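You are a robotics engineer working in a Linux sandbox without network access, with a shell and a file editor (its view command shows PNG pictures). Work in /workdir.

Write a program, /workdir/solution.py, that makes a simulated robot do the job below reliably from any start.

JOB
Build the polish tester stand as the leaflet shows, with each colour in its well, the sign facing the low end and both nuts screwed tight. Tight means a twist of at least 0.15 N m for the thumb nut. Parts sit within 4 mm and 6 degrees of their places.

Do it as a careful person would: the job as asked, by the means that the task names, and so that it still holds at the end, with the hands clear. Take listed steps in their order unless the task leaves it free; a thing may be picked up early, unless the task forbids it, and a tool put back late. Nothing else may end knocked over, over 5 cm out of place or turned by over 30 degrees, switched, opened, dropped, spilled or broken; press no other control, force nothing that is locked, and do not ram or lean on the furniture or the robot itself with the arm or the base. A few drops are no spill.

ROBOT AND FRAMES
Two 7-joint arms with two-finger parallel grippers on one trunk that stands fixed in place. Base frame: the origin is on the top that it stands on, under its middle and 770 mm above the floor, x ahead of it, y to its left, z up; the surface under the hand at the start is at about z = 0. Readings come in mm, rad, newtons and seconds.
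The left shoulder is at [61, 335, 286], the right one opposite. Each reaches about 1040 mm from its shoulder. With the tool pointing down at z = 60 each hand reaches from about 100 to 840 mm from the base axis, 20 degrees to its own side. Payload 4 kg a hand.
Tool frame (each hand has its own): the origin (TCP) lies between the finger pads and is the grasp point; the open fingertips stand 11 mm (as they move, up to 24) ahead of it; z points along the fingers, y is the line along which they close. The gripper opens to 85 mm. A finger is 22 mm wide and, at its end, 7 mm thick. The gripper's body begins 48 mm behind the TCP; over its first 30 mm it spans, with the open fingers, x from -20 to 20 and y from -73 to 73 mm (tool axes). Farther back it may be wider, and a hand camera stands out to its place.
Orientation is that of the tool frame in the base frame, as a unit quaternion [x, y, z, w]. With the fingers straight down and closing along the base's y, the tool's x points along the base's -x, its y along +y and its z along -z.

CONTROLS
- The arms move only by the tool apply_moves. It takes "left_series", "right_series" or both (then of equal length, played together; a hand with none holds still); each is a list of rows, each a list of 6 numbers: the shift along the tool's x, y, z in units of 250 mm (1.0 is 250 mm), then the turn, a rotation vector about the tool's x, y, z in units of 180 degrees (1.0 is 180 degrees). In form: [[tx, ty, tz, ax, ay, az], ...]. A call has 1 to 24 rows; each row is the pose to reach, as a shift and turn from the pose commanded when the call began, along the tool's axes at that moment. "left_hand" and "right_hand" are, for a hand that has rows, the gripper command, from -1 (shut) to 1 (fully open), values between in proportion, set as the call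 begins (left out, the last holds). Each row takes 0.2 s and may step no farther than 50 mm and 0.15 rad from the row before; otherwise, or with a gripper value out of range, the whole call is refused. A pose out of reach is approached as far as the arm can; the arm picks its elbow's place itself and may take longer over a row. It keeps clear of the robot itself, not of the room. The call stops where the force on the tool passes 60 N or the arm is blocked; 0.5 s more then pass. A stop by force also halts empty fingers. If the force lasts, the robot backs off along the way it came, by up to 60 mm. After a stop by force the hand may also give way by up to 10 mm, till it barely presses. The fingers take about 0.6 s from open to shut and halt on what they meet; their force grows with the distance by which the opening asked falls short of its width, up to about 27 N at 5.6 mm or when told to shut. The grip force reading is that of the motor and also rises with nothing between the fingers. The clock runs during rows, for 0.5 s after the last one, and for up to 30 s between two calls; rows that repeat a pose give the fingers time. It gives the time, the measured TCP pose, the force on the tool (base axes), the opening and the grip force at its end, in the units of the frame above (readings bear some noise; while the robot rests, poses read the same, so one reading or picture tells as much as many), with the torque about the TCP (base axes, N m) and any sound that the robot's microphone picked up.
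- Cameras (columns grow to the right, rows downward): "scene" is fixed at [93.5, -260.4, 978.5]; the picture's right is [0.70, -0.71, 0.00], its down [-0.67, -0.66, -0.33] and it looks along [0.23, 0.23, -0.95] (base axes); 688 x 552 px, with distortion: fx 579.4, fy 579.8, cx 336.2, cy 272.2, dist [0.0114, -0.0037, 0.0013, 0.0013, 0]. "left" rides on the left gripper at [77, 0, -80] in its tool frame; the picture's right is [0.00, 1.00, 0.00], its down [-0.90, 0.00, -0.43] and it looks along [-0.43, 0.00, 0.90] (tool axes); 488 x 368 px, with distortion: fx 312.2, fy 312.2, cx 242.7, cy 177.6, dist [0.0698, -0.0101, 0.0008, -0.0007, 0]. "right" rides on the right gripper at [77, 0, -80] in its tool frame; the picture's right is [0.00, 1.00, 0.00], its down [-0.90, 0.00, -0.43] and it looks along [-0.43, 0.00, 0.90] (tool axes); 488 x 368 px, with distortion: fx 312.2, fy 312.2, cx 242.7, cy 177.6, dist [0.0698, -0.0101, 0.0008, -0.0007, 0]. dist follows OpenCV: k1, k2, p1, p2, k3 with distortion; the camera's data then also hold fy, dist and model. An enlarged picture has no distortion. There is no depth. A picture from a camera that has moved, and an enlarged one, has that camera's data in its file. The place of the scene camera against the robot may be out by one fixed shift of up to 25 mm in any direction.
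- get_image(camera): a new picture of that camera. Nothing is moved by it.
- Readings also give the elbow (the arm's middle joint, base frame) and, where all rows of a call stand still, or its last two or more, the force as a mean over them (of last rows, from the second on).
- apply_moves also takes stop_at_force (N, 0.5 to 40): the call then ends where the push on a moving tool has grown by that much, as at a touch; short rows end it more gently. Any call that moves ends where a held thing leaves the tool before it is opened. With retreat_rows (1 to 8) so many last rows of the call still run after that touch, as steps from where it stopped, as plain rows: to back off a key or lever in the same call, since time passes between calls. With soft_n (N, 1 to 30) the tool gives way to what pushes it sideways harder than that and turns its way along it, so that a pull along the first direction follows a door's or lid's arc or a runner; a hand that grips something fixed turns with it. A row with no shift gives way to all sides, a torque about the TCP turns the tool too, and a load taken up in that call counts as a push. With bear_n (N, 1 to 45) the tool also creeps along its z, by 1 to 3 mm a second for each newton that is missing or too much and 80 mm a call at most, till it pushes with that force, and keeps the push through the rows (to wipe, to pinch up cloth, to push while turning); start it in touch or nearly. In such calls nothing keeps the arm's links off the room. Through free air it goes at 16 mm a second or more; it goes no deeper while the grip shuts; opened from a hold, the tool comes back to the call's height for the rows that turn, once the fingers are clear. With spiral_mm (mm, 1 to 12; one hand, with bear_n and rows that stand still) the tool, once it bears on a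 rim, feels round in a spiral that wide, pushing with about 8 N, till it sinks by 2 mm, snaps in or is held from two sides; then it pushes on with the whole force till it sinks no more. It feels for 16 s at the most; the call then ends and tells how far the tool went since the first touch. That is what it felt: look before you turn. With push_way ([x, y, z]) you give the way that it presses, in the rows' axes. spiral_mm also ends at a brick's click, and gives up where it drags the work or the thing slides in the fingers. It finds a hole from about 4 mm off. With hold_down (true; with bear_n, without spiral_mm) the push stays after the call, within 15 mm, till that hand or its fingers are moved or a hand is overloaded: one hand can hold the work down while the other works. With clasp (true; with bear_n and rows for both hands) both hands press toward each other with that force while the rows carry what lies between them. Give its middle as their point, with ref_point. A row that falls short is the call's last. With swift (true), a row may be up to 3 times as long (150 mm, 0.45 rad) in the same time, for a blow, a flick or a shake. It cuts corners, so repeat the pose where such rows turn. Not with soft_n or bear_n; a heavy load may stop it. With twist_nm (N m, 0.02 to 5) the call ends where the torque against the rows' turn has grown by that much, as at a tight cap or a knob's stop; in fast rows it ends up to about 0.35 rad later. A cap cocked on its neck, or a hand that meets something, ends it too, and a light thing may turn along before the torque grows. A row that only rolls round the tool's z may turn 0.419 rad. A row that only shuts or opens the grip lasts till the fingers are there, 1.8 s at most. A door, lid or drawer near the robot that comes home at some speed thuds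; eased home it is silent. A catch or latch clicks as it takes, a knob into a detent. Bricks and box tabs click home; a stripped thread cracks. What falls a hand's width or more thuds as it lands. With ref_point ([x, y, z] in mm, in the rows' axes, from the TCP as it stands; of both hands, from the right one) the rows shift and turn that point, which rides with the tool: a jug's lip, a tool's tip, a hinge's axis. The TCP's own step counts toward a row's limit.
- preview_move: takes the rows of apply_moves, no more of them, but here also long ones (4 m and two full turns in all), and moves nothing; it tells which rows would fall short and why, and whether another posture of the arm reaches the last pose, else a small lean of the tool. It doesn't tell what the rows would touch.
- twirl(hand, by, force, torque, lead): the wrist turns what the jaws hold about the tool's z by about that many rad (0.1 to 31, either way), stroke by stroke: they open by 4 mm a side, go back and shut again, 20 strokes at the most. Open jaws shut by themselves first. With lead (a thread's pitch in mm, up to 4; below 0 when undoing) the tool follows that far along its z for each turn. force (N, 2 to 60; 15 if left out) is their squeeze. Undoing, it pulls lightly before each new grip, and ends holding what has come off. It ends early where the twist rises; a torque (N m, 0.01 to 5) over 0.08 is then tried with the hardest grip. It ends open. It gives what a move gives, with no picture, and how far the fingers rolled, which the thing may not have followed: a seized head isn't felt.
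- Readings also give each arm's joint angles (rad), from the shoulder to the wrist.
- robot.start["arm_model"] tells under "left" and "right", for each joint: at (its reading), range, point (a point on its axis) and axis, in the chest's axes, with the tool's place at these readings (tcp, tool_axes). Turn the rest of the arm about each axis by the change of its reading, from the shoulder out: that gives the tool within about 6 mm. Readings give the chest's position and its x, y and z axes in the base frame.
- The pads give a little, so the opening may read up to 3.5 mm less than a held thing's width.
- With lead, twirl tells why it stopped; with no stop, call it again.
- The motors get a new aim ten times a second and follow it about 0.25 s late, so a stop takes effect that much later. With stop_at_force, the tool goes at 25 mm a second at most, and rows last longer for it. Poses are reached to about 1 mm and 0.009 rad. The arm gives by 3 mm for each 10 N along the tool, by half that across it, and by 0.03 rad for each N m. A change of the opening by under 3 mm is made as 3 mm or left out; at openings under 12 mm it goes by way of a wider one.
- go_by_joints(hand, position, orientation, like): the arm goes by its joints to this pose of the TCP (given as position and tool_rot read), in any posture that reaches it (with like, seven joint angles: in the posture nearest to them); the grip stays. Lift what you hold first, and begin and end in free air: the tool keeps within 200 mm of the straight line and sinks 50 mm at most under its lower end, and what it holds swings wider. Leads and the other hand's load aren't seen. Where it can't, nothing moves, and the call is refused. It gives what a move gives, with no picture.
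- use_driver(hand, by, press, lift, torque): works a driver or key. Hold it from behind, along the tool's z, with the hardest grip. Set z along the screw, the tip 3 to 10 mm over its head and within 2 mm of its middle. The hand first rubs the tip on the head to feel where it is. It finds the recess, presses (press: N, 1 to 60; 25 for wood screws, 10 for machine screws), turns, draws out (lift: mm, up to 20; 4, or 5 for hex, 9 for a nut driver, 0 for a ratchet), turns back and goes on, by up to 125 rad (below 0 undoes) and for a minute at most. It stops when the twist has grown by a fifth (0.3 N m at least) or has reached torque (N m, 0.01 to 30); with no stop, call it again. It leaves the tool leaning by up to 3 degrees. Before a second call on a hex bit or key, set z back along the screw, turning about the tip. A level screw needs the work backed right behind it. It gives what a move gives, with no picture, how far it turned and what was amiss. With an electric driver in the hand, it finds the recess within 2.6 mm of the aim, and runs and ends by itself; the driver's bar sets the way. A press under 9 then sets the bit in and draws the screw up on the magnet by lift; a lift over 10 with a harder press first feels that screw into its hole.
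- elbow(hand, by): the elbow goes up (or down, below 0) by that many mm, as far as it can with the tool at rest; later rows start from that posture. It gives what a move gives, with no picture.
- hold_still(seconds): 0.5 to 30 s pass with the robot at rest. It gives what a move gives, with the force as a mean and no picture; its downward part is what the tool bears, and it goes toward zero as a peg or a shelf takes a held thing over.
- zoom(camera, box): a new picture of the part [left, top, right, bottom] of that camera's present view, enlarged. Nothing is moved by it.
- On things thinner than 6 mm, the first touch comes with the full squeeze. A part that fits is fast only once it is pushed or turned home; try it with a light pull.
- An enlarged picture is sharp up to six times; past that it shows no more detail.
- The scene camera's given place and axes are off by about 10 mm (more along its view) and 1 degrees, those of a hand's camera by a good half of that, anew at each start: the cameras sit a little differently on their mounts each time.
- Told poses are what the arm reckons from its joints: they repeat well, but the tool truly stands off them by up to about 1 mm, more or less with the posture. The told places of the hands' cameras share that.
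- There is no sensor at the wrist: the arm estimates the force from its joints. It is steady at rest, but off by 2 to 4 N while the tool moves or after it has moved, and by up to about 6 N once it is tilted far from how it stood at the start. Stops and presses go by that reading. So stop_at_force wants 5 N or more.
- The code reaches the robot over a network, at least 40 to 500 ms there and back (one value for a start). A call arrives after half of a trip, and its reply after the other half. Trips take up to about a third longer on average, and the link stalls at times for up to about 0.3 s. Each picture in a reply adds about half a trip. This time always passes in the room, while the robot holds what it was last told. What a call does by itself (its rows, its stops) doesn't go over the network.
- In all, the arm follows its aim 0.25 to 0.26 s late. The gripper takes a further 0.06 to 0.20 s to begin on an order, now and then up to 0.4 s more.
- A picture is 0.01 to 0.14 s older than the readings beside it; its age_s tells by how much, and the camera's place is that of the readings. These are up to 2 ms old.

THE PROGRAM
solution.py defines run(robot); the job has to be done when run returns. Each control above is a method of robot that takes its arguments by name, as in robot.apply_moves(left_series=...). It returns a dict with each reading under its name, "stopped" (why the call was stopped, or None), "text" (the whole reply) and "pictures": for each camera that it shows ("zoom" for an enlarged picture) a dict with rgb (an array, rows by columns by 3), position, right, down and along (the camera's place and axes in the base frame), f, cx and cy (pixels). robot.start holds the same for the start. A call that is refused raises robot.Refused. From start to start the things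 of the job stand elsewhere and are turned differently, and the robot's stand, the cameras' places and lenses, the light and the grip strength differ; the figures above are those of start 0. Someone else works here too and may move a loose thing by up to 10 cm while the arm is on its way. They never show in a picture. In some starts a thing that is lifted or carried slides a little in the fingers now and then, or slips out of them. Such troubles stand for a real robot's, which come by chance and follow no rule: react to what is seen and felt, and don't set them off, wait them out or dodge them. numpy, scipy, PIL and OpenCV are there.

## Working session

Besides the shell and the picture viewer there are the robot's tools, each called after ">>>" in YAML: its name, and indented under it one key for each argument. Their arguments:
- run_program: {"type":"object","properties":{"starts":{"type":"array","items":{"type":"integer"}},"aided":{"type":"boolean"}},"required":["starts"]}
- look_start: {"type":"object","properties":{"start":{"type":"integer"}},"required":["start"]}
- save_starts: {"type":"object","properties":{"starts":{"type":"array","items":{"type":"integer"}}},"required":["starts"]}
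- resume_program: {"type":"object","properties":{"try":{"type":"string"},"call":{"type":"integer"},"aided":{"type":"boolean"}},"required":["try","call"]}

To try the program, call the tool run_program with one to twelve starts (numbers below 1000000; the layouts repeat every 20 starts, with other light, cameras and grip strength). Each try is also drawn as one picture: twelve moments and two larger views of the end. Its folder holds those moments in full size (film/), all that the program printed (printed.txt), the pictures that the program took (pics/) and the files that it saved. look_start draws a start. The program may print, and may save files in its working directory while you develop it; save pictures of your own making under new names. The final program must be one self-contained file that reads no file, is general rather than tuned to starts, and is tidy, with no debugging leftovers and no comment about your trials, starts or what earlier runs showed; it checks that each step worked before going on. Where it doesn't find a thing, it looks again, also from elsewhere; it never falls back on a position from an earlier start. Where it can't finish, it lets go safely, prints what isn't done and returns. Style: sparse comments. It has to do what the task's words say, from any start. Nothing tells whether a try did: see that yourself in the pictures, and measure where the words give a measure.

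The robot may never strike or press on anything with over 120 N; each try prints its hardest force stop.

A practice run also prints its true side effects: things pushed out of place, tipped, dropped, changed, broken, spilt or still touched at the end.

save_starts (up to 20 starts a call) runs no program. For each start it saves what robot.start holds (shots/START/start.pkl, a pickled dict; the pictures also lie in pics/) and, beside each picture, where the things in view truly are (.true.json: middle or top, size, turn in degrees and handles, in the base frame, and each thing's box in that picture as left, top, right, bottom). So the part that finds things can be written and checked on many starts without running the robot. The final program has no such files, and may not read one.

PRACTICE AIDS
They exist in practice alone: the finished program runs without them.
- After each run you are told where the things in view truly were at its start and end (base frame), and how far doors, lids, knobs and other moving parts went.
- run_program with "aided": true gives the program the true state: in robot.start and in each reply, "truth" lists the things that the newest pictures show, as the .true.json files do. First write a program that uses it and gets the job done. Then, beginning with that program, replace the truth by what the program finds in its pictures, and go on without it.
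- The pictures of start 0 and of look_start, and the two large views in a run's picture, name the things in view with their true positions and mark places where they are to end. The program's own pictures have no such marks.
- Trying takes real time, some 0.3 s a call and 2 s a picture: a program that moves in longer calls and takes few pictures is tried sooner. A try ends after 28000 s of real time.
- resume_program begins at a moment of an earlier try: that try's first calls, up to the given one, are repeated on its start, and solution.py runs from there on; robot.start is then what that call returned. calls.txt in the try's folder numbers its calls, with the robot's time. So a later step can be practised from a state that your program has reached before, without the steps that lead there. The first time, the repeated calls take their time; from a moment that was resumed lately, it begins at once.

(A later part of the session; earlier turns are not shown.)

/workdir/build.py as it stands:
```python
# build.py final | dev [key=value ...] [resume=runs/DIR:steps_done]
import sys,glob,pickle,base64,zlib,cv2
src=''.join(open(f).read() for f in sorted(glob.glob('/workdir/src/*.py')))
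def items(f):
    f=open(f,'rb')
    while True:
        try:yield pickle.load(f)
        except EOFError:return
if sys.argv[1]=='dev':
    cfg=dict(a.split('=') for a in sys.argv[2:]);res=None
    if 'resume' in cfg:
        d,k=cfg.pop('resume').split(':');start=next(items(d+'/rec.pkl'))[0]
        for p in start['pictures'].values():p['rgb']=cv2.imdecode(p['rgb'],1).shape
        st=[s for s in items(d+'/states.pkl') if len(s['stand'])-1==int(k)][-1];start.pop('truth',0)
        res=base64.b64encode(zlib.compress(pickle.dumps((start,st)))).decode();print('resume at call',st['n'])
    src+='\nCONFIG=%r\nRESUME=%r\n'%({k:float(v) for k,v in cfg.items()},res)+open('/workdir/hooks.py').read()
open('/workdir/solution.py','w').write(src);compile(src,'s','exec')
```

```bash
cd /workdir; python3 build.py final; diff tmp/solution_027.py solution.py; python3 -m pyflakes solution.py 2>/dev/null | head; python3 -c "import ast;ast.parse(open('solution.py').read());print('ok')"; sed -n 1,520p solution.py
```

```text
261c261
<          NUT: [UPRIGHT, ry(QUARTER), ry(np.pi)]}
---
>          NUT: [ry(a) for a in rad([0, 48, 90, 114, 180])]}
781,783c781,783
<     """Poses of a round part about its middle, with its axis so many degrees off the upright, toward all sides."""
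<     return [part.frame @ rz(a) @ ry(tilt) @ at(*-part.shape.middle) for tilt in rad(tilts)
<             for a in np.linspace(0, 2 * np.pi, 1 + round(17 * np.sin(tilt)), endpoint=False)]
---
>     """Poses of a round part about its middle, tilted in each of these ways toward all sides."""
>     return [part.frame @ rz(a) @ tilt @ at(*-part.shape.middle) for tilt in tilts
>             for a in np.linspace(0, 2 * np.pi, 1 + round(17 * tilt[0, 2]), endpoint=False)]
926c926
<         for T in tipped(part, (0, 90, 180)) if shape is NUT else [part.T]:
---
>         for T in tipped(part, RESTS[NUT]) if shape is NUT else [part.T]:
935c935,936
<             trials += [(0.9 * self.settle(trial, views, others), trial) for T in tipped(part, range(0, 181, 18)) for trial in [Body(NUT, T)]]
---
>             leaning = [Body(NUT, T) for T in tipped(part, map(ry, np.linspace(0, np.pi, 11)))]
>             trials += [(0.9 * self.settle(trial, views, others), trial) for trial in leaning]
ok
"""Builds the polish tester stand in the leaflet's order.

The parts are found by their colours and measured by fitting their edges in the hand cameras' pictures.
One hand fits each part by sight and touch while the other watches, and each step is checked before the next.
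"""
from collections import Counter
from contextlib import suppress
from functools import cached_property, lru_cache

import cv2
import numpy as np
from scipy.ndimage import uniform_filter
from scipy.spatial.transform import Rotation
from scipy.stats import qmc

HANDS = ("left", "right")
UP = np.array([0.0, 0.0, 1.0])
rad = np.radians


# ---------------------------------------------------------------- geometry

def unit(v):
    v = np.asarray(v, float)
    return v / (np.linalg.norm(v, axis=-1, keepdims=True) + 1e-12)


def wrap(a):
    return (a + np.pi) % (2 * np.pi) - np.pi


def pose(p=(0, 0, 0), R=np.eye(3)):
    T = np.eye(4)
    T[:3, :3], T[:3, 3] = R, p
    return T


def turn(w):
    return Rotation.from_rotvec(w).as_matrix()


def turn_of(R):
    return Rotation.from_matrix(R[..., :3, :3]).as_rotvec()


def rx(a):
    return pose(R=turn([a, 0, 0]))


def ry(a):
    return pose(R=turn([0, a, 0]))


def rz(a):
    return pose(R=turn([0, 0, a]))


def at(x=0.0, y=0.0, z=0.0):
    return pose((x, y, z))


def inv(T):
    return pose(-T[:3, :3].T @ T[:3, 3], T[:3, :3].T)


def carry(T, P):
    """Points P (n, 3) taken through one pose or a stack of poses."""
    return np.asarray(P, float) @ np.swapaxes(T[..., :3, :3], -1, -2) + T[..., None, :3, 3]


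def place(T, p):
    return T[:3, :3] @ np.asarray(p, float) + T[:3, 3]


def heading(T):
    return np.arctan2(T[1, 0], T[0, 0])


def apart(A, B):
    """Distance (mm) and angle (rad) between two poses."""
    return np.linalg.norm(A[:3, 3] - B[:3, 3]), np.linalg.norm(turn_of(A[:3, :3].T @ B[:3, :3]))


def between(A, B, s):
    w = turn_of(A[:3, :3].T @ B[:3, :3])
    return pose(A[:3, 3] * (1 - s) + B[:3, 3] * s, A[:3, :3] @ turn(w * s))


def swing_to(a, b):
    """The smallest turn, as a rotation vector, that takes direction a to direction b."""
    n = np.cross(a, b)
    return unit(n) * np.arctan2(np.linalg.norm(n, axis=-1), np.sum(a * b, axis=-1))[..., None]


DOWN = rx(np.pi)


# ---------------------------------------------------------------- shapes (mm, origin under the part)

def box(x0, x1, y0, y1, z0, z1):
    return np.array([[x0, y0, z0], [x1, y1, z1]], float)


def mirrored(*boxes):
    return list(boxes) + [box(-b[1, 0], -b[0, 0], b[0, 1], b[1, 1], b[0, 2], b[1, 2]) for b in boxes]


def box_distance(P, B):
    """Signed distance of points (..., 3) from boxes (m, 2, 3), as (..., m)."""
    d = np.abs(P[..., None, :] - B.mean(1)) - (B[:, 1] - B[:, 0]) / 2
    return np.linalg.norm(np.maximum(d, 0), axis=-1) + np.minimum(d.max(-1), 0)


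def ring(n):
    a = np.arange(n) * 2 * np.pi / n
    return np.c_[np.cos(a), np.sin(a), np.zeros(n)]


class Shape:
    """Boxes, solids turned about an upright axis (x, y, [(radius, z), ...]) and round holes (x, y, z, radius, facing)."""

    def __init__(self, boxes=(), turned=(), holes=()):
        self.boxes = np.array(boxes, float).reshape(-1, 2, 3)
        self.turned = [(np.array([x, y, 0.0]), np.array(p, float)) for x, y, p in turned]
        self.holes = holes
        drums = [(c[0], c[1], (a[0] + b[0]) / 2, a[1], b[1]) for c, p in self.turned for a, b in zip(p, p[1:]) if b[1] > a[1]]
        self.drums = np.array(drums, float).reshape(-1, 5)
        self.hull = np.array([*self.boxes, *(box(x - r, x + r, y - r, y + r, a, b) for x, y, r, a, b in drums)])
        self.lo, self.hi = self.hull[:, 0].min(0), self.hull[:, 1].max(0)
        self.middle, self.radius = (self.lo + self.hi) / 2, np.linalg.norm(self.hi - self.lo) / 2

    def distance(self, P):
        x, y, r, a, b = self.drums.T
        u, v = np.hypot(P[..., :1] - x, P[..., 1:2] - y) - r, np.abs(P[..., 2:] - (a + b) / 2) - (b - a) / 2
        d = np.hypot(np.maximum(u, 0), np.maximum(v, 0)) + np.minimum(np.maximum(u, v), 0)
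        return np.concatenate([box_distance(P, self.boxes), d], -1).min(-1)

    @cached_property
    def edges(self):
        """Samples of the edges: place, direction and the normals of the two faces that meet there."""
        out, E = [], np.eye(3)
        for b in self.boxes:
            for k in range(3):
                i, j = (k + 1) % 3, (k + 2) % 3
                n = max(1, int((b[1, k] - b[0, k] - 2) / min(3, (b[1, k] - b[0, k]) / 5 + 0.5)))
                for si, sj in ((0, 0), (0, 1), (1, 0), (1, 1)):
                    P = np.zeros((n, 3))
                    P[:, k] = b[0, k] + 1 + (np.arange(n) + 0.5) / n * (b[1, k] - b[0, k] - 2)
                    P[:, i], P[:, j] = b[si, i], b[sj, j]
                    u, v = E[i] * (2 * si - 1), E[j] * (2 * sj - 1)
                    free = np.all([self.distance(P + 0.2 * w) > 0 for w in (u + v, u - v, v - u)], 0)
                    out += [(p, E[k], u, v) for p in P[free]]
        for x, y, z, r, facing in self.holes:
            out += [((x, y, z) + r * d, np.cross(UP, d), facing * UP, -d) for d in ring(int(16 + r))]
        for c, profile in self.turned:
            normals = self.profile_normals(profile)
            for (r, z), a, b in zip(profile[1:], normals, normals[1:]):
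                out += [(c + r * d + z * UP, np.cross(UP, d), a[0] * d + a[1] * UP, b[0] * d + b[1] * UP) for d in ring(int(12 + 2 * r))]
        return np.array(out)

    @staticmethod
    def profile_normals(profile):
        d = np.diff(profile, axis=0)
        return unit(np.c_[d[:, 1], -d[:, 0]])

    def outline(self, eye):
        """Edge samples that face an eye (in the shape's frame), the flanks of turned solids included."""
        E = self.edges
        facing = np.einsum("nkj,nj->nk", E[:, 2:], unit(eye - E[:, 0]))
        sharp = np.sum(E[:, 2] * E[:, 3], 1) < 0.65
        out = [E[(facing.max(1) > 0.05) & (sharp | (facing.min(1) < 0.05))]]
        for c, profile in self.turned:
            e = eye - c
            for a, b, n in zip(profile, profile[1:], self.profile_normals(profile)):
                cos = (a[0] * n[0] - (e[2] - a[1]) * n[1]) / (np.hypot(e[0], e[1]) * n[0] + 1e-9)
                if abs(cos) < 0.97 and b[1] - a[1] > 2:
                    k = int(np.linalg.norm(b - a) / 1.5)
                    S = a + (b - a) * ((np.arange(k) + 0.5) / k)[:, None]
                    for sign in (-1, 1):
                        angle = np.arctan2(e[1], e[0]) + sign * np.arccos(cos)
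                        d = np.array([np.cos(angle), np.sin(angle), 0])
                        along, normal = unit((b - a)[0] * d + (b - a)[1] * UP), n[0] * d + n[1] * UP
                        out.append(np.array([(c + r * d + z * UP, along, normal, normal) for r, z in S]))
        return np.concatenate(out)

    def hides(self, P, eye, grow=0.0):
        """Whether the shape stands between each point and the eye, all in its own frame."""
        D = eye - P
        D[np.abs(D) < 1e-6] = 1e-6
        hidden = np.zeros(len(P), bool)
        if len(self.boxes):
            a = (self.boxes[:, 0] - grow - P[:, None]) / D[:, None]
            b = (self.boxes[:, 1] + grow - P[:, None]) / D[:, None]
            near, far = np.minimum(a, b).max(-1), np.maximum(a, b).min(-1)
            hidden |= (np.minimum(far, 1) > np.maximum(near, 0)).any(1)
        for x, y, r, z0, z1 in self.drums:
            Q, DD = P[:, :2] - (x, y), (D[:, :2] ** 2).sum(1)
            mid = -(Q * D[:, :2]).sum(1) / DD
            half = np.sqrt(np.maximum(mid ** 2 - ((Q ** 2).sum(1) - (r + grow) ** 2) / DD, 0))
            a, b = (z0 - grow - P[:, 2]) / D[:, 2], (z1 + grow - P[:, 2]) / D[:, 2]
            hidden |= np.minimum(np.minimum(mid + half, np.maximum(a, b)), 1) > np.maximum(np.maximum(mid - half, np.minimum(a, b)), 0)
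        return hidden

    def silhouette(self):
        """Sets of points whose convex hulls together make up the shape."""
        corners = [np.array(np.meshgrid(*b.T)).reshape(3, -1).T for b in self.boxes]
        return corners + [np.r_[(x, y, a) + r * ring(10), (x, y, b) + r * ring(10)] for x, y, r, a, b in self.drums]

    @cached_property
    def skin(self):
        """Points spread just under the surface."""
        P = qmc.Halton(3, scramble=False).random(6000) * (self.hi - self.lo) + self.lo
        depth = -self.distance(P)
        return P[(depth > 1.5) & (depth < 5)][:70]


SPAN = 74.0          # slots, pegs and studs lie this far to each side of the stand's middle
WELLS, WELL_Z = (-45.0, 0.0, 45.0), 3.0
PEG_Y, STEP_Z = (-43.0, 9.0), (34.0, 68.0)
NOTCH_Y, NOTCH_Z, POST_Y, POST_Z, STUD_Z = 26.0, 40.7, 55.0, 150.0, 169.2
FLOOR_Z, RAIL_Z, BOARD_Z = 14.0, 28.0, 8.0

BASE = Shape([box(-99.3, 99.3, -81.4, 81.4, 0, 13.2)] + mirrored(
    box(59.6, 68.7, -75.8, 75.8, 13, RAIL_Z), box(79.4, 88.4, -75.8, 75.8, 13, RAIL_Z),
    box(68.7, 79.4, -75.8, -67.2, 13, RAIL_Z), box(68.7, 79.4, 67.2, 75.8, 13, RAIL_Z)))
SIDE = Shape(
    [box(-5, 5, -67, -17, 0, STEP_Z[0]), box(-5, 5, -17, 21.6, 0, STEP_Z[1]), box(-5, 5, 21.6, 30.4, 0, NOTCH_Z),
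     box(-5, 5, 30.4, 43, 0, STEP_Z[1]), box(-5, 5, 43, 67, 0, POST_Z)],
    [(0, y, [(3.5, z), (3.5, z + 12.2), (2.3, z + 14.4), (0, z + 14.4)]) for y, z in zip(PEG_Y, STEP_Z)]
    + [(0, POST_Y, [(3, POST_Z), (3, STUD_Z - 1), (2, STUD_Z), (0, STUD_Z)])])
BRACE = Shape([box(-88, 88, -4, 4, 8.2, 35), box(-68.3, 68.3, -4, 4, 0, 8.2)] + mirrored(box(79.7, 88, -4, 4, 0, 8.2)))
TRAY = Shape([box(-87, 87, -22, 22, 0, 15)],
             holes=[(x, 0, 15, 16.2, 1) for x in WELLS] + [(x, 0, z, 4, f) for x in (-SPAN, SPAN) for z, f in ((15, 1), (0, -1))])
SIGN = Shape([box(-87, 87, -11, 11, 0, 8), box(-40.2, 40.2, -4, 4, 8, 56)], holes=[(x, 0, 8, 4, 1) for x in (-SPAN, SPAN)])
BOTTLE = Shape(turned=[(0, 0, [(0, 0), (14.2, 0), (15.5, 1.5), (15.5, 29), (14.8, 32.5), (12.8, 35.8), (9.5, 38), (7, 38.5),
                               (7, 40), (9.2, 40), (8.8, 72), (0, 72)])])
NUT = Shape(turned=[(0, 0, [(0, 0), (7.8, 0), (7.8, 3), (12.6, 6), (12.8, 15), (10.8, 19.5), (0, 19.5)])], holes=[(0, 0, 0, 3.8, -1)])

BOARDS = Shape([box(-100, 100, -140, 140, 0, BOARD_Z)]), Shape([box(-120, 120, -130, 130, 0, BOARD_Z)])
LEAFLET = Shape([box(-210, 210, 0, 320, 0, 6)])
RACKS = {SIDE: Shape(mirrored(box(6, 14, -67, 67, 0, 13))),
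         BRACE: Shape(mirrored(box(24, 56, 4.5, 14, 0, 13), box(24, 56, -14, -4.5, 0, 13)))}

HAND = Shape([box(-22, 22, -66, 66, -95, -48), box(55, 100, -22, 22, -108, -66), box(-66, 0, -24, 24, -122, -70)],
             [(0, 0, [(0, -320), (46, -320), (46, -85), (0, -85)])])
LINK = Shape(turned=[(0, 0, [(0, -50), (55, -50), (55, 390), (0, 390)])])
SHOULDER_POST = Shape(turned=[(0, 0, [(0, 0), (58, 0), (58, 190), (52, 190), (52, 350), (0, 350)])])
SHOULDER = Shape(turned=[(0, 0, [(0, -72), (46, -72), (46, 72), (0, 72)])])
MAST = Shape([box(-100, 88, -55, 55, 0, 110), box(-300, 15, -20, 20, 0, 1000)])
CLUTTER = Shape([box(-900, 900, 140, 600, 0, 345), box(-900, 900, 235, 600, 0, 620)])     # past a board's edge, at the table's ends
SHELF = Shape([box(-900, 240, -400, 400, 785, 1100)])
WALL = Shape([box(-900, 900, 0, 300, 0, 1000)])

# The ways a thing can lie on a level top, the usual one first.
UPRIGHT, QUARTER = np.eye(4), np.pi / 2
RESTS = {SIDE: [UPRIGHT, ry(QUARTER), ry(-QUARTER)],
         BRACE: [UPRIGHT, rx(QUARTER)],
         TRAY: [UPRIGHT, rx(QUARTER), rx(np.pi)],
         SIGN: [UPRIGHT, rx(rad(-98)), rx(rad(98))],
         BOTTLE: [UPRIGHT, ry(QUARTER), ry(rad(70)), ry(rad(50))],
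         NUT: [ry(a) for a in rad([0, 48, 90, 114, 180])]}
# The ways in which it may be set down to be taken anew.
STANCES = {shape: rests if shape in (SIDE, SIGN) else [UPRIGHT, ry(QUARTER)] for shape, rests in RESTS.items()}
ROUND, PLATES = (BOTTLE, NUT), (BASE, LEAFLET, *BOARDS)


def resting(shape, R):
    """The pose in which the shape, turned by R, rests on z = 0 with its middle over the origin."""
    x, y, _ = place(R, shape.middle)
    return at(-x, -y, -carry(R, shape.edges[:, 0])[:, 2].min()) @ R


def nearest_twin(shape, T, like):
    """Of the poses that look the same as T, the one nearest to another."""
    M = T[:3, :3].T @ like[:3, :3]
    a = np.arctan2(M[1, 0] - M[0, 1], M[0, 0] + M[1, 1])
    return T if shape is SIDE else T @ rz(a if shape in ROUND else np.pi * (abs(a) > QUARTER))


class Body:
    """A shape at pose T, which is None while its place isn't known. A part's slot is where it belongs in the base's frame."""

    def __init__(self, shape, T=None, colour=None, name=None):
        self.shape, self.T, self.colour, self.name = shape, T, colour, name
        self.slot, self.mates, self.last, self.strokes = UPRIGHT, [], None, 0

    @property
    def middle(self):
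        return place(self.T, self.shape.middle)

    @property
    def frame(self):
        """Level axes at the body's middle."""
        return pose(self.middle)

    @property
    def points(self):
        return carry(self.T, self.shape.edges[:, 0])

    @property
    def heights(self):
        z = self.points[:, 2]
        return z.min(), z.max()

    def gap_to(self, P):
        return self.shape.distance(carry(inv(self.T), P)).min()

    def forget(self):
        self.last, self.T = self.middle, None


# ---------------------------------------------------------------- pictures and fitting

def fingertip(gap):
    """How far ahead of the TCP the fingers end at this opening."""
    return np.interp(gap, [0, 20, 40, 60, 75, 85], [24, 23.5, 21.7, 18.3, 14.5, 11])


def camera_pose(picture):
    axes = np.array([picture[k] for k in ("right", "down", "along")]).T
    return pose(picture["position"], Rotation.from_matrix(axes).as_matrix())


@lru_cache
def finger_shape(gap):
    """The fingers and their links at one opening, as they stand in a picture's way."""
    g, z = gap / 2, fingertip(gap)
    one = [box(-11, 11, g + 1.2, g + 7, z - 38, z), box(-8, 8, g + 2, g + 15, z - 45, z - 8), box(-20, 20, g + 0.5, g + 34, z - 70, z - 38)]
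    return Shape(one + [np.sort(b * (1, -1, 1), 0) for b in one])


class View:
    """One picture without distortion. T is the camera's pose; blinds are the pieces of the arms that may stand in its way."""

    def __init__(self, picture, mount, blinds):
        self.f, self.centre = picture["f"], np.array([picture["cx"], picture["cy"]])
        self.rgb = np.asarray(picture["rgb"], np.uint8)
        self.size = np.array(self.rgb.shape[1::-1])
        self.told = camera_pose(picture)
        self.T = self.told @ mount
        self.blinds = blinds
        self.smooth = cv2.GaussianBlur(np.sqrt(self.rgb.astype(np.float32) + 8) * 24, (0, 0), 0.8)
        self.odds = None

    def project(self, P):
        Q = (P - self.T[:3, 3]) @ self.T[:3, :3]
        return self.f * Q[..., :2] / np.maximum(Q[..., 2:], 1) + self.centre

    def pull(self, P, normal):
        """How fast (px per mm) points move along their normals in the picture as they move in space."""
        Q = (P - self.T[:3, 3]) @ self.T[:3, :3]
        return (self.f / Q[:, 2:] * np.c_[normal, -np.sum(normal * Q[:, :2], 1) / Q[:, 2]]) @ self.T[:3, :3].T

    def pixel(self, p):
        """The size in mm of a pixel at point p."""
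        return (p - self.T[:3, 3]) @ self.T[:3, 2] / self.f

    def sees(self, P, bodies, own=None, border=3):
        uv = self.project(P)
        seen = np.all((uv > border) & (uv < self.size - 1 - border), 1)
        eye = self.T[:3, 3]
        for b in [*bodies, *self.blinds]:
            if seen.any():
                rays = unit(P[seen] - eye)
                if np.linalg.norm(np.cross(rays, b.middle - eye), axis=1).min() > b.shape.radius + 3:
                    continue
            back = inv(b.T)
            seen[seen] = ~b.shape.hides(carry(back, P[seen]), place(back, eye), -0.3 if b is own else 1.5 if b in self.blinds else 0.8)
        return seen

    def edges_of(self, body, bodies):
        """The body's visible edge samples: points in its own frame and their outward normals in the picture."""
        E = body.shape.outline(place(inv(body.T), self.T[:3, 3]))
        R, P = body.T[:3, :3], carry(body.T, E[:, 0])
        out = (E[:, 2] + E[:, 3]) @ R.T
        grounded = (P[:, 2] < 9.5) & (out[:, 2] < -0.5)
        keep = ~grounded & self.sees(P + 0.15 * out, [body] + [b for b in bodies if b is not body], body)
        E, P, out = E[keep], P[keep], out[keep]
        uv = self.project(P)
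        along = self.project(P + E[:, 1] @ R.T) - uv
        normal = unit(along[:, ::-1] * (1, -1))
        normal *= np.where(np.sum((self.project(P + out) - uv) * normal, 1) < 0, -1, 1)[:, None]
        keep = np.linalg.norm(along, axis=1) * self.pixel(body.middle) > 0.25
        return E[keep, 0], normal[keep]

    def strength(self, uv, normal, offsets):
        """How sharply the colour changes across each edge sample, at these offsets (px) along its normal."""
        total = 0
        for side in (-1.5, 0, 1.5):
            Q = (uv + side * normal[:, ::-1] * (1, -1))[:, None] + np.asarray(offsets)[:, None] * normal[:, None]
            total = total + sample(self.smooth, Q + 0.7 * normal[:, None]) - sample(self.smooth, Q - 0.7 * normal[:, None])
        return np.linalg.norm(total, axis=-1) / 3

    def match(self, uv, normal, reach):
        """For each edge sample, the offset (px) of the likeliest edge within reach, and a weight for it."""
        offsets = np.arange(-np.ceil(reach) - 1, np.ceil(reach) + 1.1, 0.5)
        S = self.strength(uv, normal, offsets)
        peak = (S[:, 1:-1] > S[:, :-2]) & (S[:, 1:-1] >= S[:, 2:])
        merit = peak * S[:, 1:-1] / (S[:, 1:-1] + 30) * np.exp(-0.5 * (offsets[1:-1] / (0.7 * reach)) ** 2)
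        k, n = merit.argmax(1) + 1, np.arange(len(uv))
        a, b, c = S[n, k - 1], S[n, k], S[n, k + 1]
        found = offsets[k] + 0.25 * (a - c) / np.minimum(a - 2 * b + c, -1e-6)
        return np.where(merit.max(1) > 0, found, 0), (merit.max(1) > 0) * b ** 2 / (b ** 2 + 14 ** 2)


def sample(image, uv):
    flat = np.asarray(uv, np.float32).reshape(-1, 2)
    grid = np.zeros((-(-max(len(flat), 1) // 1024) * 1024, 2), np.float32)
    grid[:len(flat)] = flat
    got = cv2.remap(image, grid.reshape(-1, 1024, 2), None, cv2.INTER_LINEAR, borderMode=cv2.BORDER_REPLICATE)
    return got.reshape(-1, *image.shape[2:])[:len(flat)].reshape(*np.shape(uv)[:-1], *image.shape[2:])


def moved(frame, motion):
    return frame @ pose(motion[:3], turn(motion[3:])) @ inv(frame)


def motion_rows(frame, P, pull):
    return np.c_[pull @ frame[:3, :3], np.cross(P - frame[:3, 3], pull) @ frame[:3, :3]]


class Freedom:
    """A rigid motion that a fit may give to some bodies or views: shifts (mm) and turns (degrees) in a frame, with their spreads."""

    def __init__(self, things, frame, shift, tilt):
        self.things = list(things)
        self.frames = dict(zip(map(id, self.things), frame if isinstance(frame, list) else [frame] * len(self.things)))
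        self.spread = np.r_[np.broadcast_to(shift, 3), rad(np.broadcast_to(tilt, 3))] + 1e-6
        self.moved = np.zeros(6)

    def rows(self, thing, P, pull):
        if id(thing) not in self.frames:
            return np.zeros((len(P), 6))
        return motion_rows(self.frames[id(thing)], P, pull)

    def apply(self, step):
        self.moved += step
        for thing in self.things:
            thing.T = moved(self.frames[id(thing)], step) @ thing.T


def pair_edges(views, bodies, others, reach):
    """Model edge samples paired with picture edges found within reach (mm)."""
    pairs = []
    for view in views:
        for body in bodies:
            X, normal = view.edges_of(body, [*bodies, *others])
            if len(X):
                uv, pixel = view.project(carry(body.T, X)), view.pixel(body.middle)
                offset, weight = view.match(uv, normal, max(1.5, reach / pixel))
                pairs.append((view, body, X, normal, uv + offset[:, None] * normal, weight, max(0.5, 0.4 * reach / pixel)))
    return pairs


def adjust(pairs, freedoms, rounds=3, trust=1.0):
    """Robust least squares over the freedoms."""
    prior = np.concatenate([f.spread for f in freedoms]) ** -2.0
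    for _ in range(rounds):
        H, g = np.diag(prior), -prior * np.concatenate([f.moved for f in freedoms])
        for view, body, X, normal, target, weight, scale in pairs:
            P = carry(body.T, X)
            miss, pull = np.sum((target - view.project(P)) * normal, 1), view.pull(P, normal)
            J = np.hstack([f.rows(body, P, pull) - f.rows(view, P, pull) for f in freedoms])
            w = weight / (1 + (miss / (scale * trust)) ** 2) / (2 * scale) ** 2
            H, g = H + J.T * w @ J, g + J.T @ (w * miss)
        for f, step in zip(freedoms, np.linalg.solve(H, g).reshape(-1, 6)):
            f.apply(step)


def fit(views, bodies, freedoms, others=(), reaches=(3, 1.5, 0.8, 0.5)):
    for reach in reaches:
        adjust(pair_edges(views, bodies, others, reach), freedoms)


def agreement(views, body, others=(), within=0.5):
    """The share of the body's visible edge samples that lie on a picture edge, and their number. Edges of all directions count alike."""
    shares, counts = [0.0], [1e-9]
    for view, _, X, normal, target, weight, _ in pair_edges(views, [body], others, 1.5 * within):
        hits = weight * (np.abs(np.sum((target - view.project(carry(body.T, X))) * normal, 1)) < max(1.0, within / view.pixel(body.middle)))
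        angle = np.arctan2(normal[:, 1], normal[:, 0])
        group = np.rint((angle - np.angle(np.exp(2j * angle).sum()) / 2) / (np.pi / 4)) % 4
        for k in set(group):
            shares.append(hits[group == k].mean())
            counts.append(np.sum(group == k))
    return np.average(shares, weights=np.minimum(counts, 25)), sum(counts)


def likeness(views, body, others=(), within=0.5):
    """The agreement in each picture, averaged by how much of the body shows there."""
    shares, counts = np.array([agreement([view], body, others, within) for view in views]).T
    return shares @ np.minimum(counts, 40) / (np.minimum(counts, 40).sum() + 5)


def snap(views, bodies, frame, motions, others=()):
    """Tries these small motions (n, 6) of the bodies in a frame and keeps the one that puts most edges on picture edges."""
    score = np.zeros(len(motions), np.float32)
    for view in views:
        for body in bodies:
            X, normal = view.edges_of(body, [*bodies, *others])
            X, normal = X[::1 + len(X) // 200], normal[::1 + len(X) // 200]
            if len(X):
                P = carry(body.T, X)
                slide = motions.astype(np.float32) @ motion_rows(frame, P, view.pull(P, normal)).T.astype(np.float32)
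                reach = int(min(np.abs(slide).max(), 90)) + 2
                S = view.strength(view.project(P), normal, np.arange(-reach, reach + 1.0))
                S = cv2.GaussianBlur(S / (S + 25), (0, 1), max(0.5, 0.4 / view.pixel(body.middle)))
                index = np.clip(slide + (reach + 0.5), 0, 2 * reach).astype(np.int32) + np.arange(len(X), dtype=np.int32) * (2 * reach + 1)
                score += S.take(index).sum(1)
    size = np.abs(motions / (np.abs(motions).max(0) + 1e-9)).max(1)
    best = motions[np.argmax(score * (1 - 0.03 * size))]
    for body in bodies:
        body.T = moved(frame, best) @ body.T


def lattice(x=(0, 1), y=(0, 1), z=(0, 1), roll=(0, 1), pitch=(0, 1), yaw=(0, 1)):
    """All motions within (range, step) of each shift (mm) and turn (degrees)."""
    axes = [np.arange(-int(r / s), int(r / s) + 1) * s for r, s in (x, y, z, roll, pitch, yaw)]
    return np.stack(np.meshgrid(*axes), -1).reshape(-1, 6) * np.r_[1, 1, 1, rad([1, 1, 1])]
```

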